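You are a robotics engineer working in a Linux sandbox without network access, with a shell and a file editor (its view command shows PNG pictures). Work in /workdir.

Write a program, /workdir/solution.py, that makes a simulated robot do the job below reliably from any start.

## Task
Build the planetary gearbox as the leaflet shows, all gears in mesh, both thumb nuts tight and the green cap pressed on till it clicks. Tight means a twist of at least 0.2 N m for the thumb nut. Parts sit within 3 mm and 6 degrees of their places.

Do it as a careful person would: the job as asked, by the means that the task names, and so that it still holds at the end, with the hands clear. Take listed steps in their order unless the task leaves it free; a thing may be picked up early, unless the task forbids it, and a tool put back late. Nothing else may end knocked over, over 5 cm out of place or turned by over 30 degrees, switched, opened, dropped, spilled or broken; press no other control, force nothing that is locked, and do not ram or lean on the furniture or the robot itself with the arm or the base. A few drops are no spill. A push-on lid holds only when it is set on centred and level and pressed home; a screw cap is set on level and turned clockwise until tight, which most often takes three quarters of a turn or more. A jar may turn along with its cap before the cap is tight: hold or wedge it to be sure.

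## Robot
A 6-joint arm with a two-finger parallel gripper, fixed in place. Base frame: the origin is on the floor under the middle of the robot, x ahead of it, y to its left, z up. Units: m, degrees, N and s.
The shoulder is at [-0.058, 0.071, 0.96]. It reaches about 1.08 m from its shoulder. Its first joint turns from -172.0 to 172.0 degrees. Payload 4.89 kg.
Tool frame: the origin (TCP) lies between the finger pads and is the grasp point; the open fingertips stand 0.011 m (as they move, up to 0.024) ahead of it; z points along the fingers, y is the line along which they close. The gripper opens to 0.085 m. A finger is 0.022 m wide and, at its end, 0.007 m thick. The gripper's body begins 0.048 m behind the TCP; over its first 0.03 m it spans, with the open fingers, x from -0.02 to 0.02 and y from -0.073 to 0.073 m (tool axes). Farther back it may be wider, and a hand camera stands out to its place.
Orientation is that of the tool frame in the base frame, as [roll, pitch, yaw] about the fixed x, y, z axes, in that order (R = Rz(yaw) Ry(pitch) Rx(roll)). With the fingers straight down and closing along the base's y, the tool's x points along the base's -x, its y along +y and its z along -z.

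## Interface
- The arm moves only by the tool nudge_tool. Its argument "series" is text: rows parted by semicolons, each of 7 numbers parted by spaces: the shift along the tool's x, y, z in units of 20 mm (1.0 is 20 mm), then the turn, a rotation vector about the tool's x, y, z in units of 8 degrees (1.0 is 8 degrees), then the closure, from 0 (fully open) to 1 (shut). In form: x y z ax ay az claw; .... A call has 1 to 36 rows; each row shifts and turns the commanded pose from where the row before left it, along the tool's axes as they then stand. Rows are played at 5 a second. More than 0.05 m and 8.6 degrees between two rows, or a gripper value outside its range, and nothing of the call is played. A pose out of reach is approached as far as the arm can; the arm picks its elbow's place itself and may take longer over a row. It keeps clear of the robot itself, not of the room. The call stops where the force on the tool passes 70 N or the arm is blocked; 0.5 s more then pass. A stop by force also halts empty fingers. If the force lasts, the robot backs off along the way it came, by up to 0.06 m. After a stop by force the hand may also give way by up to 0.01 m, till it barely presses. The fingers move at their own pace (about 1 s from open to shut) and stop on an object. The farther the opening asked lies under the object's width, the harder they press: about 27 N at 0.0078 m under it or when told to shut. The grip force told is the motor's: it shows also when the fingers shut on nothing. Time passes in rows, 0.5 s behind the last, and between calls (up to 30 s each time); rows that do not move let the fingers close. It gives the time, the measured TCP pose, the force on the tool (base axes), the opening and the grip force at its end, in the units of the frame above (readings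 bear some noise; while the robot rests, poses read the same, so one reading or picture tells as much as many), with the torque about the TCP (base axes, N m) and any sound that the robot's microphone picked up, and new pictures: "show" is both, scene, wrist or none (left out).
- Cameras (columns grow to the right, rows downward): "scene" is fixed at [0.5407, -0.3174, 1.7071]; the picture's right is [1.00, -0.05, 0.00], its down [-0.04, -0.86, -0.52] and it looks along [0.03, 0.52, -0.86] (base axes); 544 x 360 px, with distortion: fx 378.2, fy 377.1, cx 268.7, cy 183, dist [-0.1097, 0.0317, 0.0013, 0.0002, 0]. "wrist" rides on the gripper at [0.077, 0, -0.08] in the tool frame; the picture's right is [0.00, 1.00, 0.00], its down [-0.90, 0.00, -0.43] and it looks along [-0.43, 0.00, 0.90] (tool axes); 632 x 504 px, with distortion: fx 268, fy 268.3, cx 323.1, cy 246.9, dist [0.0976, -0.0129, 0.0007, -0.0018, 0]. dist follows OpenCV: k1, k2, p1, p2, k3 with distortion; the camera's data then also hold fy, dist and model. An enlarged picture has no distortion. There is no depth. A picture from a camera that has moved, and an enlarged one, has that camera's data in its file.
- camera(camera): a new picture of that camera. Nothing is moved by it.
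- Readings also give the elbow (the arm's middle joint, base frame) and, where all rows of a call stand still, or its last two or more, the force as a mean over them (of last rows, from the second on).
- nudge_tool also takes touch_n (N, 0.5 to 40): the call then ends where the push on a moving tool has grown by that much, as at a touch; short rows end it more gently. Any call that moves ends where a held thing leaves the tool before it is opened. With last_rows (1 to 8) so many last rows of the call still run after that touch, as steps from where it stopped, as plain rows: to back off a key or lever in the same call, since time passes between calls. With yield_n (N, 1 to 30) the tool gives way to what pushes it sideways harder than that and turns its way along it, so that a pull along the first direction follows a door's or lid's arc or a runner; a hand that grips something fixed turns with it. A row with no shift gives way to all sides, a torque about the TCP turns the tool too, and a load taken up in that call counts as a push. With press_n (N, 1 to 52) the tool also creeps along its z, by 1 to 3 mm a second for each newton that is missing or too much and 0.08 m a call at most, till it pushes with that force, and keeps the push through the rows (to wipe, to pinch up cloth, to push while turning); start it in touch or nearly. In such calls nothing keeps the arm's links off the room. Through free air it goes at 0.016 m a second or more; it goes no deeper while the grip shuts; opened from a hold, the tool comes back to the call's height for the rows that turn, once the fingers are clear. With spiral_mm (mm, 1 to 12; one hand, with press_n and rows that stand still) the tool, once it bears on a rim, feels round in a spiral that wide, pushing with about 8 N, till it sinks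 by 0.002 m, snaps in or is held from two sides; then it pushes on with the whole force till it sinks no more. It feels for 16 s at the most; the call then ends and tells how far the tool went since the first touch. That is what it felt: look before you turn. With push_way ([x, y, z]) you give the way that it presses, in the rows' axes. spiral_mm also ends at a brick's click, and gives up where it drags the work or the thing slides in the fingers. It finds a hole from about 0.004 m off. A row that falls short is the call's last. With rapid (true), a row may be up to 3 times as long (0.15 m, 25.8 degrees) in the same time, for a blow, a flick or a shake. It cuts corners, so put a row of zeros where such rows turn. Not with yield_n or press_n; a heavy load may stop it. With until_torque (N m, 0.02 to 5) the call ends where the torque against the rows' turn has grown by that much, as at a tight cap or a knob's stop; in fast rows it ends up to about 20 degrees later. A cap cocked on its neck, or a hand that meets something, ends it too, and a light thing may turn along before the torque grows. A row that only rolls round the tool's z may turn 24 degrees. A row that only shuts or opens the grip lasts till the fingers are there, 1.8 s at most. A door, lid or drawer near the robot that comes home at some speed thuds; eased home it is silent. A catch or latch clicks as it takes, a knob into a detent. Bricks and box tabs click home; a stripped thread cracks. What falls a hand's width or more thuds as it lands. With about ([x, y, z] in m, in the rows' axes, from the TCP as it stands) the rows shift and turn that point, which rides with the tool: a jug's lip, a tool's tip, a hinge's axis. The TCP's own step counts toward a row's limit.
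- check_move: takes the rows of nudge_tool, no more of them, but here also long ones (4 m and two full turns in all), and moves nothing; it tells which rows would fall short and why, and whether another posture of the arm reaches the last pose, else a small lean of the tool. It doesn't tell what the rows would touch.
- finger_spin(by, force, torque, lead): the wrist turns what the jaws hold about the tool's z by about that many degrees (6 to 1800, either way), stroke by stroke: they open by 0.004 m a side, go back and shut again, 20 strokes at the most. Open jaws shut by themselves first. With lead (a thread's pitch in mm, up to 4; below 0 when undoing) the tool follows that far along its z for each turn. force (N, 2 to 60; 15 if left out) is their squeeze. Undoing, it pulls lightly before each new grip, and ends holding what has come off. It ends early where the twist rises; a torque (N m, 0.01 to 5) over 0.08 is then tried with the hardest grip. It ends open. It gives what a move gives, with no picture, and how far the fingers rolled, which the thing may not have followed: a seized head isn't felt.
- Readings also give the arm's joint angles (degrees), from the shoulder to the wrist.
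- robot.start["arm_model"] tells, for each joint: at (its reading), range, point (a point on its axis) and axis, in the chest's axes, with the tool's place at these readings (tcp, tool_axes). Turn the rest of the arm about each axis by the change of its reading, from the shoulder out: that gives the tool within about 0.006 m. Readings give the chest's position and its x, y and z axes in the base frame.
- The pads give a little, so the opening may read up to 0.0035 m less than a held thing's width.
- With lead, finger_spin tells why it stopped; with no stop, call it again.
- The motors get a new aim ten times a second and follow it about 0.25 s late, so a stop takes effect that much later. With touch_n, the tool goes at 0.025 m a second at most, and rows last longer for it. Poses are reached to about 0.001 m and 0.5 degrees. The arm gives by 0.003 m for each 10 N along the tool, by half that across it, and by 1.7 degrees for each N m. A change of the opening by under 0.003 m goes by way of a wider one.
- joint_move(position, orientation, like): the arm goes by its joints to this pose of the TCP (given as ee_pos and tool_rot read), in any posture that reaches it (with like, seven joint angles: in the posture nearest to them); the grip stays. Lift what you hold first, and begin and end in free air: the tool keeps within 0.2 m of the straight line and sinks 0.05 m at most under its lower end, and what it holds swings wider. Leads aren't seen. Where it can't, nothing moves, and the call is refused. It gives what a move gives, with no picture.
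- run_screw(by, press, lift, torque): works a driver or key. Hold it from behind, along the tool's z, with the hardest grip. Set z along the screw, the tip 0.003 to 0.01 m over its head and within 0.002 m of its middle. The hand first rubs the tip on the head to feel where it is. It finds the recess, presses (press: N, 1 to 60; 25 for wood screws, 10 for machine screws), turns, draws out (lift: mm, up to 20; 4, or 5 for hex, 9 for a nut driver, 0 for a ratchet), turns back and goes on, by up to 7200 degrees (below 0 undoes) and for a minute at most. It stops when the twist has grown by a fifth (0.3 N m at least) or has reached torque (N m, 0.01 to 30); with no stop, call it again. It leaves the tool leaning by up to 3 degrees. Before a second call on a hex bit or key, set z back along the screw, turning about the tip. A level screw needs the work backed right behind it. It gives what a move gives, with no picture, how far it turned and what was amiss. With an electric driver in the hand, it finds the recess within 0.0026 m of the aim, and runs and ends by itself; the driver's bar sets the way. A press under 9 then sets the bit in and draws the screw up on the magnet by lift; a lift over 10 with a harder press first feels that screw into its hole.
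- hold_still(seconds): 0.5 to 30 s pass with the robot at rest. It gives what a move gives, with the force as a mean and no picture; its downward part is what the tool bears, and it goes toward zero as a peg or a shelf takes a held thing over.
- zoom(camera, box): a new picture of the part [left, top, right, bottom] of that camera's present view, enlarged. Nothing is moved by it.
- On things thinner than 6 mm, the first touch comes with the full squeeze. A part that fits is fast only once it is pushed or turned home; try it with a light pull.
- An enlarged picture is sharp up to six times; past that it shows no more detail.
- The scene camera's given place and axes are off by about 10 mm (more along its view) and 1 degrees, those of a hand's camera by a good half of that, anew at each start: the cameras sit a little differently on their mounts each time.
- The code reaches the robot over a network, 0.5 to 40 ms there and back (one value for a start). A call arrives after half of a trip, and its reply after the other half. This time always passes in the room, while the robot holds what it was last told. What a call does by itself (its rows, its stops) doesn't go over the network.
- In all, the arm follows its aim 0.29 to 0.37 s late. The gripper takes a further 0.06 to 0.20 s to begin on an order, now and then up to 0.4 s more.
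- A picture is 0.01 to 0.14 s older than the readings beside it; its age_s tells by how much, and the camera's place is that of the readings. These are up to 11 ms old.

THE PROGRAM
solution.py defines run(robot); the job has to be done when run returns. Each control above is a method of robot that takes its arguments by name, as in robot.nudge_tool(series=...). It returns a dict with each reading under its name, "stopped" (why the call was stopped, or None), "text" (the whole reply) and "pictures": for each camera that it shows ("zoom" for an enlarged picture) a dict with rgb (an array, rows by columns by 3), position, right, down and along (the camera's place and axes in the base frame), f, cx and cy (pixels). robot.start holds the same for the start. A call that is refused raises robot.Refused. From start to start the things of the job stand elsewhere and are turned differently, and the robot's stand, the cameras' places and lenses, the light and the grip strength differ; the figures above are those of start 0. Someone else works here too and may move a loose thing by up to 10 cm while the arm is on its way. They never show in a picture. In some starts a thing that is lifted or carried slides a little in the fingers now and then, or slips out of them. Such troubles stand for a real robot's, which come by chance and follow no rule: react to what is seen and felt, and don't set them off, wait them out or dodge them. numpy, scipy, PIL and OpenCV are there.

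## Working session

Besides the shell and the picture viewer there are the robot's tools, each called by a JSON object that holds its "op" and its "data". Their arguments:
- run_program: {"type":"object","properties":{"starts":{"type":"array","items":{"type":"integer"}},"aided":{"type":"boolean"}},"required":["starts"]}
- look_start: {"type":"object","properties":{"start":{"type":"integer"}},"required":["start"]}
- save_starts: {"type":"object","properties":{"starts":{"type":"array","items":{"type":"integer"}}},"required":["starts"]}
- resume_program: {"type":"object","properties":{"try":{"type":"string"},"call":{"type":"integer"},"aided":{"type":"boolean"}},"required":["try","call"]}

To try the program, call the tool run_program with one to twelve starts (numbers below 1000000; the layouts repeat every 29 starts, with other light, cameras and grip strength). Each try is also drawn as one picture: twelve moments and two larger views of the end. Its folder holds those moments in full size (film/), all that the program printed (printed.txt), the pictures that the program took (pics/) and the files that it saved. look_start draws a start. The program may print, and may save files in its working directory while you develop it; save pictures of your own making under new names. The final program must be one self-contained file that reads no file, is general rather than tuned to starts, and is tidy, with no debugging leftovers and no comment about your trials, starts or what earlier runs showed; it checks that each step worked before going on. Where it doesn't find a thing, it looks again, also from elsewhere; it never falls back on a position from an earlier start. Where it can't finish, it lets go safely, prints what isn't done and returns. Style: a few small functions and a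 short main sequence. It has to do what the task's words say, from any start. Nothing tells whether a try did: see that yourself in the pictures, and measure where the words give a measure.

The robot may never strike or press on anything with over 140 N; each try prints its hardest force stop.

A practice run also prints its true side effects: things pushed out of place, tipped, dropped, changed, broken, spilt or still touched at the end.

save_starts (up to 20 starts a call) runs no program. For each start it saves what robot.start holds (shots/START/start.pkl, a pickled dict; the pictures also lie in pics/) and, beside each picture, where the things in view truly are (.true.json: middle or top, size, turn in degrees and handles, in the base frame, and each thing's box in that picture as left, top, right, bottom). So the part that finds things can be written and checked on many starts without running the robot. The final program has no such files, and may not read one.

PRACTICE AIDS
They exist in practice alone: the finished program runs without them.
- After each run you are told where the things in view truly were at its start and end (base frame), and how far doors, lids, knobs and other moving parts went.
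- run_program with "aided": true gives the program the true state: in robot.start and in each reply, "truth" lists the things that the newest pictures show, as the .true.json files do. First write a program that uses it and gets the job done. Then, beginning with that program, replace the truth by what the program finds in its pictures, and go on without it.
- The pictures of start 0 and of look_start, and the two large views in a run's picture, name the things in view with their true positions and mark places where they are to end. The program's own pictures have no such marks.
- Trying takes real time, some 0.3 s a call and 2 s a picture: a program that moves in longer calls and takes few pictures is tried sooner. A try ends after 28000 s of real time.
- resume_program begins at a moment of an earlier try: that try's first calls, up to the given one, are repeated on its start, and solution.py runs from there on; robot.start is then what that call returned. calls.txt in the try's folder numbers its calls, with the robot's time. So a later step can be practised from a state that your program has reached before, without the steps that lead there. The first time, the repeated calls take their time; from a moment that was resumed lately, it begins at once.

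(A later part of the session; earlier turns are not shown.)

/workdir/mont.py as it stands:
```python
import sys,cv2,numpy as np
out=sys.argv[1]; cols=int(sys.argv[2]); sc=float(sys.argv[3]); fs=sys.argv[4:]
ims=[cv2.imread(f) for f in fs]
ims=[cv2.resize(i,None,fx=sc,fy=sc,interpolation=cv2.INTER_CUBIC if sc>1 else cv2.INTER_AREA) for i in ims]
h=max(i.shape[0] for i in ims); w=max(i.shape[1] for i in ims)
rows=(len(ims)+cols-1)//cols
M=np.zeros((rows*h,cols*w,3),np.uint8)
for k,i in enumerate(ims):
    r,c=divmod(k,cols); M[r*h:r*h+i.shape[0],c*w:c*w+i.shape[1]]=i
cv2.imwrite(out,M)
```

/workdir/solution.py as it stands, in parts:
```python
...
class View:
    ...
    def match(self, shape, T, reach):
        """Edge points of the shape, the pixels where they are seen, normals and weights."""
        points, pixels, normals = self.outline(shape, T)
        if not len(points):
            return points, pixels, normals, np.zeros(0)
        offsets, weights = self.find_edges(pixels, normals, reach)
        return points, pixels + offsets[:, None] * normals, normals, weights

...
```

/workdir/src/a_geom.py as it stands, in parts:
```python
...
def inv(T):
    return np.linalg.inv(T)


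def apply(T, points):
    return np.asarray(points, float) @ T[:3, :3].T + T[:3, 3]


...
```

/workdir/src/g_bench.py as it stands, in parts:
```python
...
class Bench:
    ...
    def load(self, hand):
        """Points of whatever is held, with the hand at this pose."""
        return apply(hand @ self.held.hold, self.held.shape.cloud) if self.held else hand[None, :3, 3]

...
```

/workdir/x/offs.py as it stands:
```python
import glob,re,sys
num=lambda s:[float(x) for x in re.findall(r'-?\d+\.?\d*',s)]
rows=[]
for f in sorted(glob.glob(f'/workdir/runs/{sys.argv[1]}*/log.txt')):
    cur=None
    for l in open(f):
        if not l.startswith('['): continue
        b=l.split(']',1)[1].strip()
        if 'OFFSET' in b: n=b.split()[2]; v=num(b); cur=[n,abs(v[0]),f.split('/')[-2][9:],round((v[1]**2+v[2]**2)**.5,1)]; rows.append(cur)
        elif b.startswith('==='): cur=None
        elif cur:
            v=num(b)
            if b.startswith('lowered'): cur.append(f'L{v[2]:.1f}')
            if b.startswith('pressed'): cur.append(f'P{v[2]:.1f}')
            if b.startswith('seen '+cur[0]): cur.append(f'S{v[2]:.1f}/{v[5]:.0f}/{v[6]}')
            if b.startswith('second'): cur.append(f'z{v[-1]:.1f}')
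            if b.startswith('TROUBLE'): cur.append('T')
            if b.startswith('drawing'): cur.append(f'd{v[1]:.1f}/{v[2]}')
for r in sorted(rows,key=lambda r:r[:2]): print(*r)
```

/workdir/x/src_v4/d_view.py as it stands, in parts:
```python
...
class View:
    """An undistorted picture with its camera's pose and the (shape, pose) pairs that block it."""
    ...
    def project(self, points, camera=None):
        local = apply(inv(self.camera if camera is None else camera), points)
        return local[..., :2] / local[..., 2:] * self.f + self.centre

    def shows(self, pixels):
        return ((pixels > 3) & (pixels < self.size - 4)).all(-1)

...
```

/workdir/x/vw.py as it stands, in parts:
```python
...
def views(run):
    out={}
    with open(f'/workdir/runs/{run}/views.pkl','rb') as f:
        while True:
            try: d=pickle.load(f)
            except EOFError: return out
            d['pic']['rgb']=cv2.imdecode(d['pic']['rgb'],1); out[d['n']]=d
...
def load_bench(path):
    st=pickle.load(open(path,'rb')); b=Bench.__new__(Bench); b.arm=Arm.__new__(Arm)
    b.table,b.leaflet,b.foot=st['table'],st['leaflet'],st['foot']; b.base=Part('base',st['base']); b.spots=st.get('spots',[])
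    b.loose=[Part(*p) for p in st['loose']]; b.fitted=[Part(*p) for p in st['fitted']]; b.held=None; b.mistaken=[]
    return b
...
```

{"op": "run_program", "data": {"starts": [7,10,25,28,3,14], "aided": true}}

```text
start 7: the program ran to its end; ended at 1129 s after 624 calls; force stops 0; side effects: none; picture: runs/041_start7/film.png
truly, at the start (base frame, m): gearbox base middle [0.655, 0.365, 0.785], turned -137.0 degrees; planet carrier middle [0.447, 0.695, 0.758], turned -45.0 degrees; short spacer middle [0.559, 0.416, 0.745], turned 110.0 degrees; short spacer middle [0.487, 0.281, 0.745], turned -69.0 degrees; ring gear middle [0.549, 0.597, 0.749], turned -45.0 degrees; planet gear middle [0.521, 0.373, 0.75], turned -153.0 degrees; planet gear middle [0.5, 0.48, 0.754], turned -57.0 degrees; planet gear middle [0.343, 0.404, 0.75], turned 53.0 degrees; sun gear middle [0.292, 0.561, 0.758], turned 142.0 degrees; planet carrier middle [1.082, 0.098, 0.754], turned -133.0 degrees; long spacer middle [0.79, 0.101, 0.753], turned -58.0 degrees; long spacer middle [0.642, 0.201, 0.753], turned -149.0 degrees; ring gear middle [0.843, 0.276, 0.749], turned -48.0 degrees; planet gear middle [0.915, -0.057, 0.75], turned -172.0 degrees; planet gear middle [0.683, 0.122, 0.754], turned -148.0 degrees; planet gear middle [0.833, 0.124, 0.754], turned 144.0 degrees
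truly, at the end (base frame, m): gearbox base middle [0.654, 0.365, 0.785], turned -137.0 degrees; planet carrier middle [0.662, 0.366, 0.769], turned -87.0 degrees; short spacer middle [0.706, 0.413, 0.757], turned 133.0 degrees; ring gear middle [0.654, 0.366, 0.797], turned -137.0 degrees; planet gear middle [0.638, 0.391, 0.773], turned 136.0 degrees; planet gear middle [0.641, 0.339, 0.773], turned -44.0 degrees; planet gear middle [0.657, 0.336, 0.802], turned 74.0 degrees; planet carrier middle [0.647, 0.369, 0.798], turned 65.0 degrees; long spacer middle [0.603, 0.318, 0.783], turned -25.0 degrees; long spacer middle [0.706, 0.413, 0.783], turned -99.0 degrees; ring gear middle [0.654, 0.365, 0.768], turned -137.0 degrees; planet gear middle [0.679, 0.382, 0.802], turned -135.0 degrees; planet gear middle [0.685, 0.367, 0.773], turned -133.0 degrees; planet gear middle [0.627, 0.379, 0.802], turned -165.0 degrees; sun gear middle [0.655, 0.366, 0.806], turned 157.0 degrees; hand crank middle [0.652, 0.363, 0.828], turned -144.0 degrees
Trying again: the carrier has to be taken hold of anew
done

start 10: the program ran to its end; ended at 1230 s after 647 calls; force stops 0; side effects: none; picture: runs/041_start10/film.png
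truly, at the start (base frame, m): gearbox base middle [0.624, 0.212, 0.785], turned -45.0 degrees; planet carrier middle [0.421, 0.516, 0.758], turned -45.0 degrees; short spacer middle [0.527, 0.033, 0.745], turned 61.0 degrees; short spacer middle [0.594, 0.099, 0.745], turned -145.0 degrees; ring gear middle [0.511, 0.403, 0.749], turned -45.0 degrees; planet gear middle [0.514, 0.136, 0.75], turned -64.0 degrees; planet gear middle [0.491, 0.561, 0.75], turned 166.0 degrees; planet gear middle [0.669, 0.313, 0.75], turned 60.0 degrees; sun gear middle [0.264, 0.264, 0.754], turned -116.0 degrees; planet carrier middle [0.984, -0.056, 0.754], turned 123.0 degrees; long spacer middle [0.67, -0.128, 0.749], turned -46.0 degrees; long spacer middle [0.572, -0.059, 0.749], turned -76.0 degrees; ring gear middle [0.817, 0.093, 0.749], turned -45.0 degrees; planet gear middle [0.752, -0.147, 0.754], turned -52.0 degrees; planet gear middle [0.83, -0.132, 0.754], turned -65.0 degrees; planet gear middle [0.783, 0.003, 0.754], turned 49.0 degrees
truly, at the end (base frame, m): gearbox base middle [0.624, 0.212, 0.785], turned -45.0 degrees; planet carrier middle [0.631, 0.211, 0.769], turned -98.0 degrees; ring gear middle [0.624, 0.212, 0.797], turned 135.0 degrees; planet gear middle [0.612, 0.239, 0.773], turned -107.0 degrees; planet gear middle [0.617, 0.182, 0.802], turned 174.0 degrees; planet gear middle [0.606, 0.188, 0.773], turned 74.0 degrees; sun gear middle [0.624, 0.212, 0.777], turned -132.0 degrees; planet carrier middle [0.631, 0.214, 0.798], turned -72.0 degrees; long spacer middle [0.673, 0.162, 0.783], turned -90.0 degrees; long spacer middle [0.574, 0.261, 0.783], turned -80.0 degrees; ring gear middle [0.624, 0.212, 0.768], turned -45.0 degrees;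 planet gear middle [0.652, 0.221, 0.802], turned 23.0 degrees; planet gear middle [0.601, 0.232, 0.802], turned -38.0 degrees; planet gear middle [0.654, 0.208, 0.773], turned 43.0 degrees; sun gear middle [0.624, 0.212, 0.806], turned 149.0 degrees; hand crank middle [0.62, 0.214, 0.828], turned 153.0 degrees
Trying again: stopped in row 9: the held thing left the tool; the commanded pose is now the measured one
Trying again: the planet is no longer where it was
Trying again: stopped in row 11: the held thing left the tool; the commanded pose is now the measured one
Trying again: the cap has to be taken hold of anew
done

start 25: the program ran to its end; ended at 1160 s after 661 calls; force stops 0; side effects: none; picture: runs/041_start25/film.png
truly, at the start (base frame, m): gearbox base middle [0.621, 0.423, 0.785], turned -45.0 degrees; planet carrier middle [0.409, 0.729, 0.758], turned 98.0 degrees; short spacer middle [0.387, 0.423, 0.749], turned 162.0 degrees; short spacer middle [0.395, 0.827, 0.745], turned -27.0 degrees; ring gear middle [0.503, 0.619, 0.749], turned -45.0 degrees; planet gear middle [0.278, 0.627, 0.754], turned 143.0 degrees; planet gear middle [0.344, 0.54, 0.754], turned 47.0 degrees; planet gear middle [0.498, 0.795, 0.75], turned -135.0 degrees; sun gear middle [0.452, 0.518, 0.758], turned -123.0 degrees; planet carrier middle [0.886, 0.066, 0.754], turned 112.0 degrees; long spacer middle [0.995, 0.292, 0.749], turned 126.0 degrees; long spacer middle [0.588, 0.254, 0.749], turned -146.0 degrees; ring gear middle [0.817, 0.305, 0.749], turned -45.0 degrees; planet gear middle [0.741, 0.485, 0.75], turned 62.0 degrees; planet gear middle [0.697, 0.129, 0.754], turned 17.0 degrees; planet gear middle [0.484, 0.299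, 0.75], turned 118.0 degrees
truly, at the end (base frame, m): gearbox base middle [0.621, 0.423, 0.785], turned -45.0 degrees; planet carrier middle [0.614, 0.424, 0.769], turned 83.0 degrees; ring gear middle [0.621, 0.423, 0.768], turned -45.0 degrees; planet gear middle [0.597, 0.442, 0.802], turned 79.0 degrees; planet gear middle [0.639, 0.447, 0.773], turned 43.0 degrees; planet gear middle [0.649, 0.434, 0.802], turned -164.0 degrees; planet carrier middle [0.62, 0.416, 0.798], turned 171.0 degrees; long spacer middle [0.67, 0.374, 0.783], turned 144.0 degrees; long spacer middle [0.571, 0.472, 0.783], turned -100.0 degrees; ring gear middle [0.621, 0.423, 0.797], turned -45.0 degrees; planet gear middle [0.591, 0.427, 0.773], turned 44.0 degrees; planet gear middle [0.616, 0.393, 0.802], turned 46.0 degrees; planet gear middle [0.633, 0.396, 0.773], turned 43.0 degrees; sun gear middle [0.621, 0.423, 0.806], turned 72.0 degrees; hand crank middle [0.618, 0.422, 0.828], turned -167.0 degrees; thumb nut middle [0.571, 0.472, 0.81], turned 165.0 degrees
Trying again: the long spacer has to be taken hold of anew
done

start 28: the program ran to its end; ended at 1259 s after 752 calls; force stops 0; side effects: none; picture: runs/041_start28/film.png
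truly, at the start (base frame, m): gearbox base middle [0.586, 0.3, 0.785], turned 48.0 degrees; planet carrier middle [0.412, 0.589, 0.758], turned -45.0 degrees; short spacer middle [0.67, 0.421, 0.745], turned 102.0 degrees; short spacer middle [0.386, 0.409, 0.749], turned -114.0 degrees; ring gear middle [0.503, 0.477, 0.749], turned -45.0 degrees; planet gear middle [0.313, 0.286, 0.75], turned -95.0 degrees; planet gear middle [0.549, 0.644, 0.75], turned 172.0 degrees; planet gear middle [0.383, 0.686, 0.75], turned -170.0 degrees; sun gear middle [0.469, 0.642, 0.754], turned -50.0 degrees; planet carrier middle [0.857, -0.013, 0.758], turned -43.0 degrees; long spacer middle [0.895, -0.139, 0.749], turned -130.0 degrees; long spacer middle [0.87, 0.06, 0.753], turned 131.0 degrees; ring gear middle [0.817, 0.164, 0.749], turned -45.0 degrees; planet gear middle [0.625, -0.029, 0.75], turned 134.0 degrees; planet gear middle [0.436, 0.206, 0.75], turned 143.0 degrees; planet gear middle [0.738, -0.01, 0.754], turned -168.0 degrees
truly, at the end (base frame, m): gearbox base middle [0.586, 0.301, 0.785], turned 48.0 degrees; planet carrier middle [0.594, 0.302, 0.769], turned -81.0 degrees; short spacer middle [0.632, 0.354, 0.757], turned 123.0 degrees; ring gear middle [0.586, 0.301, 0.768], turned 48.0 degrees; planet gear middle [0.576, 0.273, 0.773], turned -69.0 degrees; planet gear middle [0.565, 0.322, 0.802], turned 130.0 degrees; planet gear middle [0.615, 0.309, 0.802], turned 159.0 degrees; sun gear middle [0.586, 0.301, 0.806], turned -84.0 degrees; planet carrier middle [0.594, 0.303, 0.798], turned -75.0 degrees; long spacer middle [0.539, 0.249, 0.783], turned -95.0 degrees; ring gear middle [0.586, 0.301, 0.797], turned 48.0 degrees; planet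 gear middle [0.616, 0.306, 0.773], turned 171.0 degrees; planet gear middle [0.567, 0.324, 0.773], turned 112.0 degrees; planet gear middle [0.579, 0.273, 0.802], turned -110.0 degrees; sun gear middle [0.586, 0.301, 0.777], turned -136.0 degrees; hand crank middle [0.583, 0.299, 0.828], turned -144.0 degrees
Trying again: the part is stuck
Trying again: stopped in row 9: the held thing left the tool; the commanded pose is now the measured one
done

start 3: the program ran to its end; ended at 1241 s after 725 calls; force stops 0; side effects: none; picture: runs/041_start3/film.png
truly, at the start (base frame, m): gearbox base middle [0.564, 0.294, 0.785], turned -42.0 degrees; planet carrier middle [0.341, 0.589, 0.758], turned -45.0 degrees; short spacer middle [0.451, 0.672, 0.745], turned -100.0 degrees; short spacer middle [0.624, 0.369, 0.745], turned -150.0 degrees; ring gear middle [0.38, 0.419, 0.749], turned -32.0 degrees; planet gear middle [0.319, 0.279, 0.754], turned -174.0 degrees; planet gear middle [0.494, 0.646, 0.75], turned -146.0 degrees; planet gear middle [0.423, 0.192, 0.75], turned -101.0 degrees; sun gear middle [0.212, 0.318, 0.754], turned -104.0 degrees; planet carrier middle [0.857, 0.073, 0.758], turned -45.0 degrees; long spacer middle [0.878, -0.092, 0.749], turned -148.0 degrees; long spacer middle [0.677, -0.054, 0.753], turned -45.0 degrees; ring gear middle [0.746, 0.163, 0.749], turned -45.0 degrees; planet gear middle [0.589, 0.005, 0.754], turned -30.0 degrees; planet gear middle [0.925, 0.158, 0.75], turned 34.0 degrees; planet gear middle [0.453, 0.115, 0.75], turned 17.0 degrees
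truly, at the end (base frame, m): gearbox base middle [0.564, 0.294, 0.785], turned -42.0 degrees; planet carrier middle [0.571, 0.297, 0.798], turned -64.0 degrees; ring gear middle [0.564, 0.293, 0.768], turned -42.0 degrees; planet gear middle [0.58, 0.319, 0.773], turned -167.0 degrees; planet gear middle [0.562, 0.264, 0.802], turned -131.0 degrees; planet gear middle [0.534, 0.295, 0.773], turned -136.0 degrees; sun gear middle [0.564, 0.294, 0.806], turned -135.0 degrees; planet carrier middle [0.567, 0.3, 0.769], turned -32.0 degrees; long spacer middle [0.616, 0.246, 0.783], turned -119.0 degrees; long spacer middle [0.511, 0.34, 0.783], turned -5.0 degrees; ring gear middle [0.564, 0.294, 0.797], turned -42.0 degrees; planet gear middle [0.539, 0.311, 0.802], turned -11.0 degrees; planet gear middle [0.591, 0.307, 0.802], turned 18.0 degrees; planet gear middle [0.578, 0.267, 0.773], turned -17.0 degrees; sun gear middle [0.564, 0.294, 0.777], turned -123.0 degrees; hand crank middle [0.56, 0.294, 0.828], turned 169.0 degrees
Trying again: the planet is no longer where it was
done

start 14: the program ran to its end; ended at 1172 s after 639 calls; force stops 0; side effects: none; picture: runs/041_start14/film.png
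truly, at the start (base frame, m): gearbox base middle [0.733, -0.289, 0.785], turned -146.0 degrees; planet carrier middle [1.033, -0.075, 0.758], turned -97.0 degrees; short spacer middle [0.564, -0.194, 0.745], turned 162.0 degrees; short spacer middle [0.773, -0.033, 0.749], turned 138.0 degrees; ring gear middle [0.902, -0.149, 0.749], turned -135.0 degrees; planet gear middle [0.865, 0.018, 0.754], turned -134.0 degrees; planet gear middle [0.682, -0.174, 0.75], turned 96.0 degrees; planet gear middle [0.733, -0.062, 0.754], turned -45.0 degrees; sun gear middle [0.708, 0.046, 0.754], turned -47.0 degrees; planet carrier middle [0.43, -0.338, 0.758], turned -14.0 degrees; long spacer middle [0.346, -0.381, 0.753], turned -133.0 degrees; long spacer middle [0.44, -0.465, 0.753], turned 131.0 degrees; ring gear middle [0.586, -0.468, 0.749], turned -135.0 degrees; planet gear middle [0.534, -0.146, 0.75], turned 130.0 degrees; planet gear middle [0.357, -0.463, 0.754], turned -25.0 degrees; planet gear middle [0.524, -0.395, 0.754], turned -180.0 degrees
truly, at the end (base frame, m): gearbox base middle [0.688, -0.314, 0.785], turned -140.0 degrees; planet carrier middle [0.682, -0.317, 0.798], turned 115.0 degrees; ring gear middle [0.688, -0.314, 0.768], turned -140.0 degrees; planet gear middle [0.691, -0.284, 0.802], turned -155.0 degrees; planet gear middle [0.665, -0.295, 0.773], turned 61.0 degrees; planet gear middle [0.661, -0.327, 0.802], turned -5.0 degrees; sun gear middle [0.688, -0.314, 0.806], turned -79.0 degrees; planet carrier middle [0.695, -0.311, 0.769], turned -68.0 degrees; long spacer middle [0.635, -0.359, 0.783], turned -124.0 degrees; long spacer middle [0.741, -0.269, 0.783], turned 167.0 degrees; ring gear middle [0.688, -0.314, 0.797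], turned -140.0 degrees; planet gear middle [0.716, -0.303, 0.773], turned -179.0 degrees; planet gear middle [0.713, -0.331, 0.802], turned 26.0 degrees; planet gear middle [0.684, -0.344, 0.773], turned 121.0 degrees; hand crank middle [0.684, -0.312, 0.828], turned 162.0 degrees; thumb nut middle [0.742, -0.269, 0.81], turned 180.0 degrees
Trying again: the carrier has to be taken hold of anew
Trying again: stopped in row 8: the held thing left the tool; the commanded pose is now the measured one
done
```

```bash
cd /workdir && python3 x/offs.py 041 && grep -n "BASE AGAIN\|  base " runs/041_start14/log.txt | head -40
```

```text
carrier 3.27 14 0.3 L0.2 S-0.4/-0/0.72
carrier 3.69 3 1.2 L6.5 L5.0 L4.9 L4.1 L4.5 d0.6/0.7 d0.5/0.66 d0.4/0.67 d0.6/0.68 L0.0 S-0.5/0/0.74
carrier 3.84 25 1.0 L6.9 L6.9 L7.0 L6.9 L6.9 d1.0/0.68 d0.9/0.68 d0.8/0.69 d1.0/0.67 L-0.1 S-0.5/-0/0.77
carrier 3.94 25 1.2 L0.7 S-0.4/-0/0.79
carrier 4.87 7 0.8 L2.5 L2.5 L0.9 S-0.3/-1/0.77
carrier 5.34 10 1.0 L0.7 S-0.2/0/0.76
carrier 5.7 7 1.0 L-0.5 S-0.2/-0/0.79
carrier 6.01 14 0.3 L-0.5 S-0.7/0/0.76
carrier 6.43 3 0.9 L0.5 S-0.5/-0/0.75
carrier 6.63 10 1.3 L-0.0 S-0.1/0/0.79
carrier 6.92 28 0.8 L0.6 S0.1/-0/0.77
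carrier 6.93 28 1.1 L7.4 L6.0 L7.1 L6.8 L6.4 d1.2/0.76 d1.0/0.75 d0.9/0.77 d0.8/0.84 L-0.1 S0.0/0/0.79
crank 3.42 14 1.0 L-0.3 S-0.2/-0/0.72
crank 4.38 7 0.2 L-0.0 S0.1/0/0.73
crank 4.93 3 1.0 L6.2 L6.3 L7.5 L7.5 L7.3 d0.5/0.8 d0.4/0.83 L-0.3 S-0.3/0/0.69
crank 5.09 28 1.2 L7.3 L7.3 L7.7 L7.5 L7.5 d1.3/0.8 d0.5/0.71 L0.7 S-0.1/-0/0.76
crank 5.58 10 0.3 L-0.3 S-0.5/-1/0.76
crank 5.99 25 0.7 L7.0 L7.3 L0.5 S-0.3/-0/0.72
planet 3.57 25 0.0 L0.3 S-0.9/-1/0.84
planet 3.67 25 0.5 L0.8 S-0.7/-2/0.83
planet 3.79 10 0.2 L0.8 S-0.6/-0/0.85
planet 4.25 10 0.8 L0.6 S-0.7/2/0.87
planet 4.91 3 0.6 L-0.3 S-0.7/2/0.84
planet 5.32 14 0.6 L-0.7 S-0.8/0/0.83
planet 5.45 7 0.3 L-0.2 S-1.0/-3/0.85
planet 5.49 7 1.0 L0.8 S-0.5/-4/0.82
planet 5.65 7 0.7 L0.3 S-0.5/0/0.85
planet 6.38 28 0.6 L0.9 S-0.3/0/0.87
planet 6.4 10 0.8 L4.7 L3.1 S-0.6/-4/0.86
planet 6.79 10 1.2 L0.1 S-0.8/-6/0.86
planet 7.32 10 0.7 L0.3 S-0.5/-7/0.86
planet 7.64 14 1.0 L6.5 L6.5 L6.1 L0.0 S-0.7/-2/0.85
planet 7.81 25 0.8 L3.8 S-0.6/-1/0.86
planet 8.14 10 0.1 L0.1 S-0.6/9/0.86
planet 8.32 25 0.2 L1.0 S-0.9/-1/0.85
planet 8.36 14 1.2 L4.7 L1.7 S-0.9/2/0.84
planet 8.78 7 0.5 L-0.0 S-0.8/-0/0.85
planet 9.01 28 0.6 L-0.4 S-0.7/4/0.87
planet 9.07 3 1.2 L5.9 L5.9 L5.5 L4.2 S-0.8/22/0.85
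planet 9.08 28 0.1 L7.9 L8.1 L5.3 L7.9 L7.2 d0.6/0.82 d1.1/0.81 d1.1/0.75 d1.1/0.74 d1.2/0.71 d0.8/0.73 L1.1 S-0.7/1/0.88
planet 10.95 3 0.8 L8.5 L8.9 L8.3 L8.5 L7.7 d-0.0/0.78 d-0.0/0.78 d0.0/0.79 d-0.0/0.83 L0.4 S-0.6/-2/0.84
planet 11.0 28 0.6 L4.1 S-0.4/5/0.87
planet 11.4 14 0.6 L1.5 S-0.7/-3/0.84
planet 12.03 3 0.6 L6.8 L5.3 L6.9 L5.5 L5.7 d0.1/0.76 d0.2/0.75 d0.3/0.8 d0.3/0.75 L-0.0 S-0.8/-1/0.84
planet 12.1 28 0.5 L5.2 L4.0 S-0.7/-3/0.85
planet 12.1 3 0.3 L6.7 L6.7 L0.7 S-0.7/1/0.86
planet 13.63 25 1.2 L0.8 S-0.9/6/0.84
planet 13.69 7 1.3 L6.1 L-0.1 S-0.5/4/0.86
planet 13.75 14 0.1 L8.7 L8.7 L8.2 L5.1 L2.2 S-0.5/7/0.84
planet 13.91 7 0.2 L6.2 L6.2 L6.5 L6.1 L7.2 d0.1/0.87 d0.1/0.87 d0.1/0.87 d0.2/0.86 L0.2 S-0.7/1/0.86
planet 14.16 14 0.7 L6.8 L6.8 L2.5 S-0.8/-1/0.83
planet 14.35 3 0.3 L7.8 L6.7 L0.3 S-0.8/6/0.84
planet 14.78 25 0.6 L8.2 L7.1 L8.9 L9.2 L8.8 d0.4/0.75 d0.2/0.78 d0.4/0.77 d0.5/0.78 d0.5/0.77 d0.5/0.74 L16.6 L-0.6 S-1.0/-1/0.85
planet 15.0 28 0.9 L8.8 L8.1 L-0.4 S-0.4/0/0.87
sun 5.6 14 0.5 L10.1 L10.2 L-0.7 S-0.4/-0/0.82
sun 5.77 7 1.1 L1.0 S-0.5/1/0.82
sun 6.76 28 0.2 L10.3 L10.2 L10.5 L-0.5 S-0.3/0/0.87
sun 7.14 10 0.2 L9.6 L0.2 S-0.9/-0/0.81
sun 8.18 3 0.2 L9.4 L9.3 L-0.4 S-0.8/-0/0.84
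sun 8.27 25 0.2 L0.1 S-0.7/-0/0.8
sun 8.31 10 1.2 L9.5 L9.4 L9.9 L0.9 S-0.6/0/0.85
sun 8.81 3 1.2 L44.0 L9.5 L9.7 L-0.3 S-0.4/0/0.78
sun 10.06 14 1.3 L31.2 L9.8 L-0.2 S-0.6/0/0.79
sun 11.36 28 0.3 L16.4 L16.4 L16.4 L16.4 L16.4 d1.0/0.81 T z34.6 d2.4/0.65 d0.7/0.79 d0.9/0.8 d0.8/0.79 d0.7/0.8 d0.8/0.8 L0.2 S-0.4/-0/0.83
sun 11.9 7 0.8 L10.0 L10.0 L-0.6 S-0.4/0/0.85
sun 12.96 25 0.4 L10.1 L10.0 L9.9 L0.3 S-0.5/-0/0.83
13:[ 116.6 c47]   base [-0.14 -0.11  0.    0.    0.   -0.05] 0.7
21:[ 146.9 c59]   base there 0.75
27:[ 164.9 c71]   base [-0.    0.14  0.    0.    0.    0.02] 0.75
33:[ 180.8 c81]   base there 0.73
38:[ 214.7 c92]   base [ 0.06 -0.32  0.    0.    0.   -0.01] 0.74
44:[ 230.2 c102]   base there 0.66
50:[ 249.3 c113]   base [-0.22  0.12  0.    0.    0.    0.04] 0.72
56:[ 265.5 c123]   base there 0.04
57:[ 265.5 c124]   base [-0.85  7.81  0.    0.    0.    2.69] 0.16
58:[ 274.6 c128]   BASE AGAIN [ 688.4  -314.18  740.3     0.      0.     39.75] 0.68
67:[ 316.1 c146]   base [ 0.04 -0.16  0.    0.    0.   -0.  ] 0.68
75:[ 332.6 c158]   base there 0.61
86:[ 360.7 c176]   base [ 0.17 -0.17  0.    0.    0.    0.02] 0.67
94:[ 376.7 c188]   base there 0.64
102:[ 401.7 c203]   base [ 0.08  0.02  0.    0.    0.   -0.1 ] 0.68
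110:[ 417.5 c215]   base there 0.66
116:[ 436.9 c227]   base [-0.27  0.2   0.    0.    0.    0.07] 0.67
127:[ 455.6 c242]   base there 0.64
137:[ 482.0 c260]   base [ 0.2  -0.13  0.    0.    0.    0.04] 0.67
148:[ 515.1 c277]   base [-0.48  0.05  0.    0.    0.   -0.03] 0.69
158:[ 546.0 c291]   base there 0.57
164:[ 562.4 c303]   base [ 0.41  0.09  0.    0.    0.   -0.04] 0.69
171:[ 578.8 c314]   base there 0.62
177:[ 599.4 c325]   base [-0.24  0.22  0.    0.    0.    0.23] 0.69
184:[ 619.9 c336]   base there 0.65
190:[ 639.5 c347]   base [0.   0.   0.   0.   0.   0.04] 0.72
197:[ 656.4 c358]   base there 0.78
204:[ 677.1 c371]   base [-0.13  0.21  0.    0.    0.    0.01] 0.68
212:[ 693.5 c383]   base there 0.75
226:[ 730.9 c407]   base [ 0.38 -0.18  0.    0.    0.   -0.07] 0.69
234:[ 749.1 c419]   base there 0.55
246:[ 781.3 c440]   base [-0.31  0.14  0.    0.    0.    0.03] 0.68
254:[ 799.7 c452]   base there 0.7
260:[ 817.3 c464]   base [-0.03 -0.11  0.    0.    0.    0.  ] 0.66
271:[ 838.1 c479]   base there 0.69
281:[ 864.2 c497]   base [ 0.11 -0.01  0.    0.    0.    0.02] 0.69
288:[ 881.5 c508]   base there 0.61
304:[ 966.2 c536]   base [ 0.2  -0.2   0.    0.    0.   -0.09] 0.69
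313:[ 985.0 c547]   base [-0.25 -0.15  0.    0.    0.   -0.06] 0.71
322:[1009.3 c560]   base there 0.46
```

```bash
cd /workdir && cp -r src x/src_v5 && cat > final.py <<'EOF'
import glob,re,ast
text=''.join(open(f).read() for f in sorted(glob.glob('src/[a-z]_*.py')))
lines=[l for l in text.split('\n') if not re.match(r'\s*(log|overlay)\(',l)]
out='\n'.join(lines).rstrip('\n')+'\n'
ast.parse(out)
open('solution.py','w').write(out)
print(len(lines),'lines; long:',[(i+1,len(l)) for i,l in enumerate(lines) if len(l)>120])
tree=ast.parse(out)
names=[n.id for n in ast.walk(tree) if isinstance(n,ast.Name) and isinstance(n.ctx,ast.Load)]+[n.attr for n in ast.walk(tree) if isinstance(n,ast.Attribute) and isinstance(n.ctx,ast.Load)]
for n in ast.walk(tree):
    if isinstance(n,(ast.FunctionDef,ast.ClassDef)) and n.name not in names and n.name not in('run','__init__'): print('unused def',n.name)
    if isinstance(n,ast.FunctionDef):
        st={m.id for m in ast.walk(n) if isinstance(m,ast.Name) and isinstance(m.ctx,ast.Store)}|{a.arg for a in n.args.args}
        ld={m.id for m in ast.walk(n) if isinstance(m,ast.Name) and isinstance(m.ctx,ast.Load)}
        if st-ld-{'_','self'}: print('unused in',n.name,st-ld-{'_','self'})
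for n in tree.body:
    if isinstance(n,ast.Assign):
        for m in ast.walk(n.targets[0]):
            if isinstance(m,ast.Name) and m.id not in names: print('unused const',m.id)
EOF
python3 final.py; python3 -m pyflakes solution.py 2>&1 | head; ls shots | head -40; cat x/vw.py
```

```text
1494 lines; long: [(580, 122), (651, 121), (676, 125), (1082, 126), (1338, 124)]
python3.13: No module named pyflakes
0
1
10
11
12
13
14
15
16
17
18
19
2
3
4
5
6
7
8
9
import glob,pickle,sys,time,json
for f in sorted(glob.glob('/workdir/src/[a-z]_*.py')): exec(open(f).read())
np.set_printoptions(precision=2,suppress=True,linewidth=200)
def views(run):
    out={}
    with open(f'/workdir/runs/{run}/views.pkl','rb') as f:
        while True:
            try: d=pickle.load(f)
            except EOFError: return out
            d['pic']['rgb']=cv2.imdecode(d['pic']['rgb'],1); out[d['n']]=d
def log(*a): print(*a)
def overlay(*a): pass
class _A: pass
def load_bench(path):
    st=pickle.load(open(path,'rb')); b=Bench.__new__(Bench); b.arm=Arm.__new__(Arm)
    b.table,b.leaflet,b.foot=st['table'],st['leaflet'],st['foot']; b.base=Part('base',st['base']); b.spots=st.get('spots',[])
    b.loose=[Part(*p) for p in st['loose']]; b.fitted=[Part(*p) for p in st['fitted']]; b.held=None; b.mistaken=[]
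    return b
def mkview(b,d,but=None):
    b.arm.hand,b.arm.width=d['hand'],d['width']
    return View(d['pic'],d['hand']@d['mount'],[(p.shape,p.pose) for p in b.gearbox() if p is not but]+b.arm.fingers())
def draw(view,items,name):
    im=view.rgb[:,:,::-1].copy()
    for shape,T in items:
        for p in view.outline(shape,T)[1]: cv2.circle(im,tuple(int(round(v*4)) for v in p),3,(255,0,255),-1,cv2.LINE_AA,2)
    cv2.imwrite(name,im)
```

```bash
cd /workdir && cat > x/leaf.py <<'EOF'
exec(open('/workdir/x/vw.py').read())
tiles=[]
for run in ['030_start20','030_start23','030_start26','041_start7','041_start14','041_start3']:
    vs=views(run); b=load_bench(f'/workdir/runs/{run}/state0.pkl')
    best=None
    for n,d in list(vs.items())[:25]:
        v=View(d['pic'],d['hand']@d['mount'])
        c=apply(b.foot,[[-230,0,320],[230,0,320],[230,0,0],[-230,0,0]])
        if (apply(inv(v.camera),c)[:,2]<20).any(): continue
        px=v.project(c); sh=v.shows(v.project(b.leaflet)).mean(); sc=sh**4*abs(cv2.contourArea(np.float32(px)))
        if best is None or sc>best[0]: best=(sc,v,px)
    _,v,px=best
    tiles.append(cv2.warpPerspective(v.rgb,cv2.getPerspectiveTransform(np.float32(px),np.float32([[0,0],[644,0],[644,448],[0,448]])),(644,448),flags=cv2.INTER_CUBIC))
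cv2.imwrite('/workdir/v/leaf6.png',np.vstack([np.hstack(tiles[:3]),np.hstack(tiles[3:])])[:,:,::-1])
EOF
python3 x/leaf.py; ls v | grep -i leaf
```

```text
leaf6.png
```

View /workdir/v/leaf6.png

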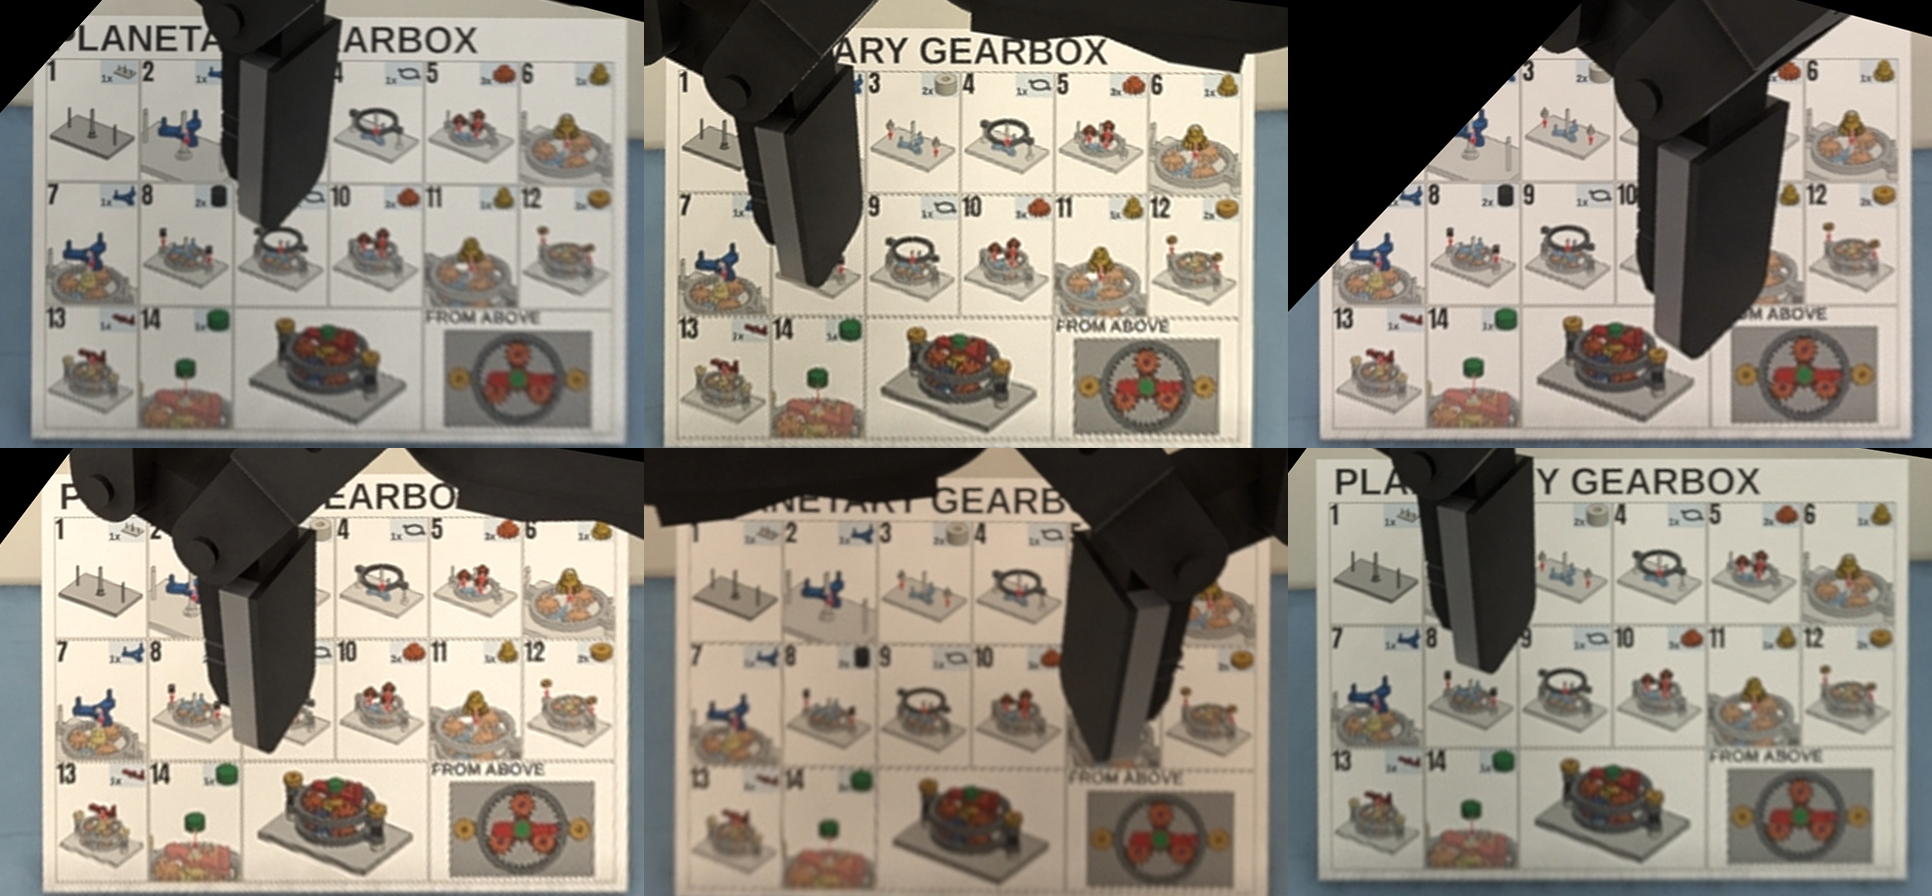

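View /workdir/start0/pics/000_scene.png

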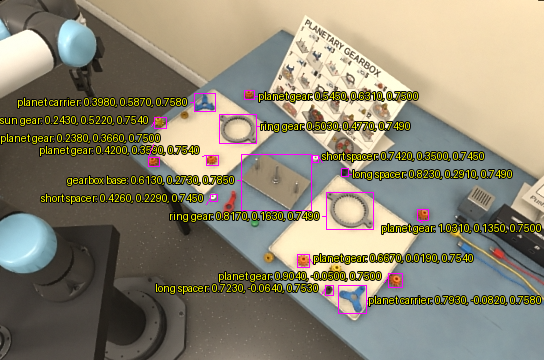

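View /workdir/runs/041_start7/film.png

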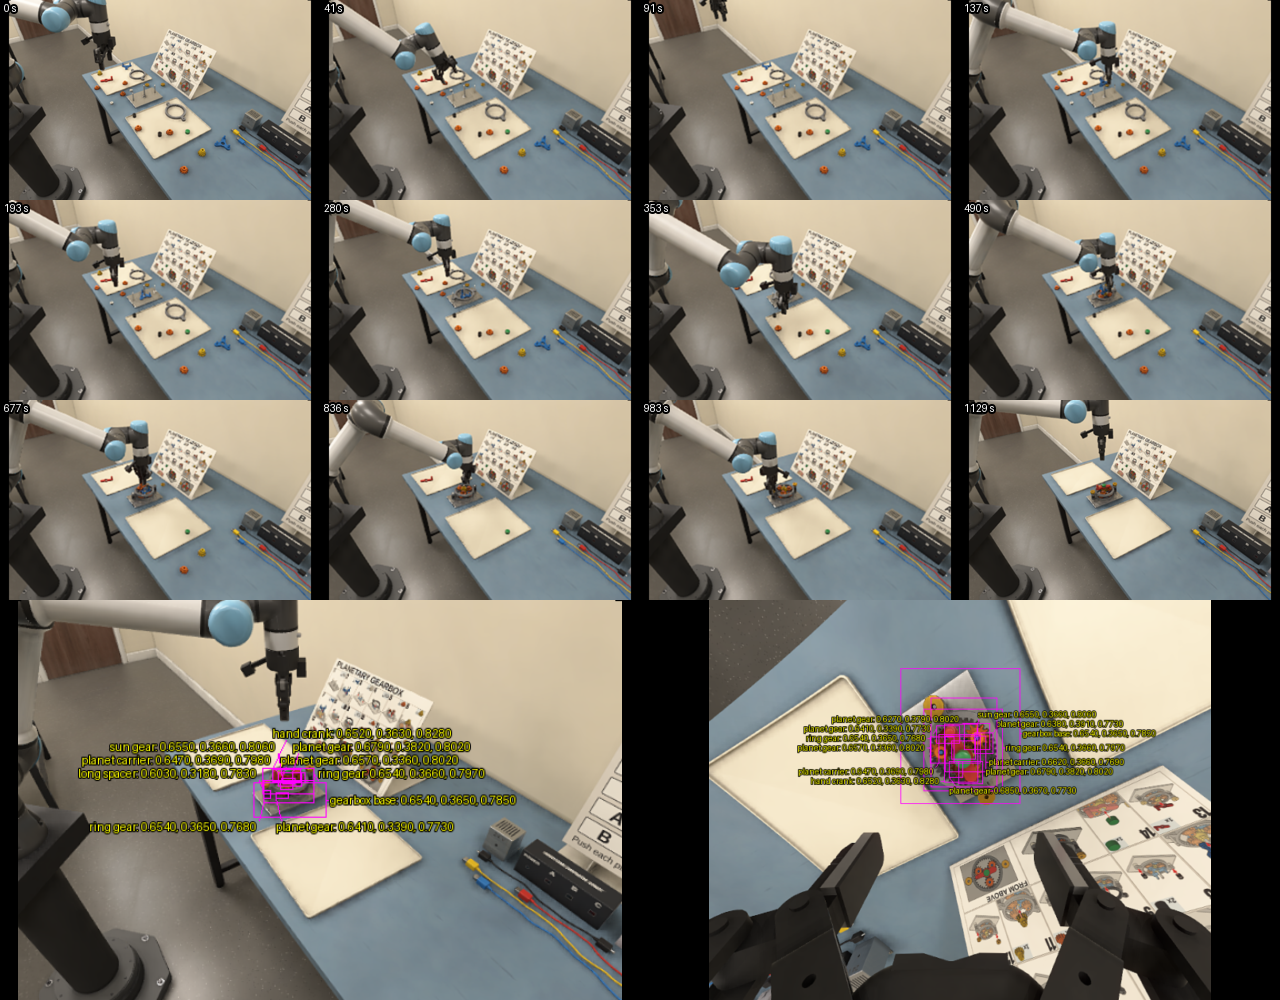

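```bash
cd /workdir && ls shots/0 shots/0/pics runs/041_start7 | grep -v "^o0" | head -50; python3 -c "
import json
d=json.load(open('shots/0/pics/'+[f for f in __import__('os').listdir('shots/0/pics') if 'scene' in f and 'true' in f][0]))
d=d if isinstance(d,list) else d.get('things',d)
for t in d: print(t)
" | cut -c1-330 | head -30
```

```text
runs/041_start7:
calls.txt
film
film.png
log.txt
pics
printed.txt
solution.py
state0.pkl
state1.pkl
state10.pkl
state11.pkl
state12.pkl
state13.pkl
state14.pkl
state15.pkl
state16.pkl
state17.pkl
state18.pkl
state19.pkl
state2.pkl
state20.pkl
state3.pkl
state4.pkl
state5.pkl
state6.pkl
state7.pkl
state8.pkl
state9.pkl
views.pkl

shots/0:
pics
start.pkl

shots/0/pics:
000_scene.json
000_scene.png
000_scene.true.json
000_wrist.json
000_wrist.png
000_wrist.true.json
{'name': 'gearbox base', 'centre': [0.613, 0.273, 0.785], 'size': [0.176, 0.116, 0.091], 'yaw': -39.0, 'tilt': 0, 'foot_top_z': [0.74, 0.831], 'box': [241, 154, 311, 210]}
{'name': 'planet carrier', 'centre': [0.398, 0.587, 0.758], 'size': [0.07, 0.063, 0.028], 'yaw': -120.0, 'tilt': 0, 'foot_top_z': [0.744, 0.772], 'box': [194, 93, 215, 111]}
{'name': 'short spacer', 'centre': [0.742, 0.35, 0.745], 'size': [0.018, 0.018, 0.011], 'yaw': 7.0, 'tilt': 0, 'foot_top_z': [0.74, 0.751], 'box': [312, 155, 318, 162]}
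{'name': 'short spacer', 'centre': [0.426, 0.229, 0.745], 'size': [0.018, 0.018, 0.011], 'yaw': -129.0, 'tilt': 0, 'foot_top_z': [0.74, 0.751], 'box': [210, 194, 217, 201]}
{'name': 'ring gear', 'centre': [0.503, 0.477, 0.749], 'size': [0.16, 0.109, 0.011], 'yaw': -45.0, 'tilt': 0, 'foot_top_z': [0.744, 0.755], 'box': [219, 114, 256, 143]}
{'name': 'planet gear', 'centre': [0.545, 0.631, 0.75], 'size': [0.034, 0.034, 0.02], 'yaw': 22.0, 'tilt': 0, 'foot_top_z': [0.74, 0.76], 'box': [244, 90, 254, 99]}
{'name': 'planet gear', 'centre': [0.42, 0.359, 0.754], 'size': [0.034, 0.034, 0.02], 'yaw': 158.0, 'tilt': 0, 'foot_top_z': [0.744, 0.764], 'box': [206, 155, 218, 165]}
{'name': 'planet gear', 'centre': [0.238, 0.366, 0.75], 'size': [0.034, 0.034, 0.02], 'yaw': -2.0, 'tilt': 0, 'foot_top_z': [0.74, 0.76], 'box': [148, 157, 159, 166]}
{'name': 'sun gear', 'centre': [0.243, 0.522, 0.754], 'size': [0.034, 0.034, 0.029], 'yaw': -86.0, 'tilt': 0, 'foot_top_z': [0.74, 0.769], 'box': [154, 117, 166, 128]}
{'name': 'planet carrier', 'centre': [0.793, -0.082, 0.758], 'size': [0.07, 0.063, 0.028], 'yaw': -49.0, 'tilt': 0, 'foot_top_z': [0.744, 0.772], 'box': [338, 285, 366, 313]}
{'name': 'long spacer', 'centre': [0.723, -0.064, 0.753], 'size': [0.018, 0.018, 0.018], 'yaw': 163.0, 'tilt': 0, 'foot_top_z': [0.744, 0.762], 'box': [325, 285, 333, 295]}
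{'name': 'long spacer', 'centre': [0.823, 0.291, 0.749], 'size': [0.018, 0.018, 0.018], 'yaw': 109.0, 'tilt': 0, 'foot_top_z': [0.74, 0.758], 'box': [341, 168, 348, 176]}
{'name': 'ring gear', 'centre': [0.817, 0.163, 0.749], 'size': [0.16, 0.109, 0.011], 'yaw': -45.0, 'tilt': 0, 'foot_top_z': [0.744, 0.755], 'box': [326, 192, 373, 229]}
{'name': 'planet gear', 'centre': [0.904, -0.05, 0.75], 'size': [0.034, 0.034, 0.02], 'yaw': 167.0, 'tilt': 0, 'foot_top_z': [0.74, 0.76], 'box': [388, 273, 402, 287]}
{'name': 'planet gear', 'centre': [0.667, 0.019, 0.754], 'size': [0.034, 0.034, 0.02], 'yaw': -48.0, 'tilt': 0, 'foot_top_z': [0.744, 0.764], 'box': [297, 254, 309, 267]}
{'name': 'planet gear', 'centre': [1.031, 0.135, 0.75], 'size': [0.034, 0.034, 0.02], 'yaw': -63.0, 'tilt': 0, 'foot_top_z': [0.74, 0.76], 'box': [417, 209, 428, 220]}
```

```bash
cd /workdir && ls runs | head -12; for r in runs/001* runs/002* runs/003*; do echo $r $(ls $r/pics | grep -c png); done; ls v | head -80
```

```text
002_start0
003_start0
004_start0
005_start0
006_start0
006_start1
006_start12
006_start14
006_start4
006_start5
006_start7
006_start8
runs/001* 0
runs/002_start0 11
runs/003_start0 29
a.png
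a0.jpg
a1.jpg
b.png
c.png
d_base0.png
d_base1.png
d_base10.png
d_base2.png
d_base3.png
d_base4.png
d_base5.png
d_base6.png
d_base7.png
d_base8.png
d_base9.png
d_cap0.png
d_cap1.png
d_cap2.png
d_carrier0.png
d_carrier1.png
d_carrier2.png
d_crank0.png
d_crank1.png
d_crank2.png
d_nut0.png
d_nut1.png
d_nut2.png
d_planet0.png
d_planet1.png
d_planet2.png
d_ring0.png
d_ring1.png
d_ring2.png
d_sun0.png
d_sun1.png
d_sun2.png
e00.png
e01.png
e02.png
e03.png
e04.png
e05.png
e06.png
e07.png
e08.png
e09.png
e10.png
e11.png
e12.png
e13.png
e14.png
e15.png
e16.png
e17.png
e18.png
e19.png
e20.png
e21.png
e22.png
e23.png
e24.png
e25.png
e26.png
f.png
leaf6.png
m.png
m0.png
m1.png
m12.png
m14.png
m4.png
m5.png
m7.png
m8.png
mock.txt
mock2.txt
mock_hold_cap.png
mock_hold_carrier.png
mock_hold_crank.pngls: cannot access 'runs/001*/pics': No such file or directory
```

```bash
cd /workdir && ls runs/002_start0/pics runs/003_start0/pics | grep png | tr '\n' ' '; python3 mont.py v/m.png 4 0.5 runs/002_start0/pics/*.png
```

```text
000_scene.png 000_wrist.png 001_zoom.png 002_zoom.png 003_zoom.png 004_zoom.png 005_zoom.png 006_zoom.png 007_zoom.png 008_zoom.png 009_zoom.png 000_scene.png 000_wrist.png 001_wrist.png 007_zoom.png 012_zoom.png 013_wrist.png 020_zoom.png 026_zoom.png 032_zoom.png 033_wrist.png 039_zoom.png 045_zoom.png 051_zoom.png 052_wrist.png 058_zoom.png 064_zoom.png 070_zoom.png 071_wrist.png 077_zoom.png 083_zoom.png 089_zoom.png 090_wrist.png 096_zoom.png 102_zoom.png 108_zoom.png 109_wrist.png 115_zoom.png 121_zoom.png 122_wrist.png 
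```

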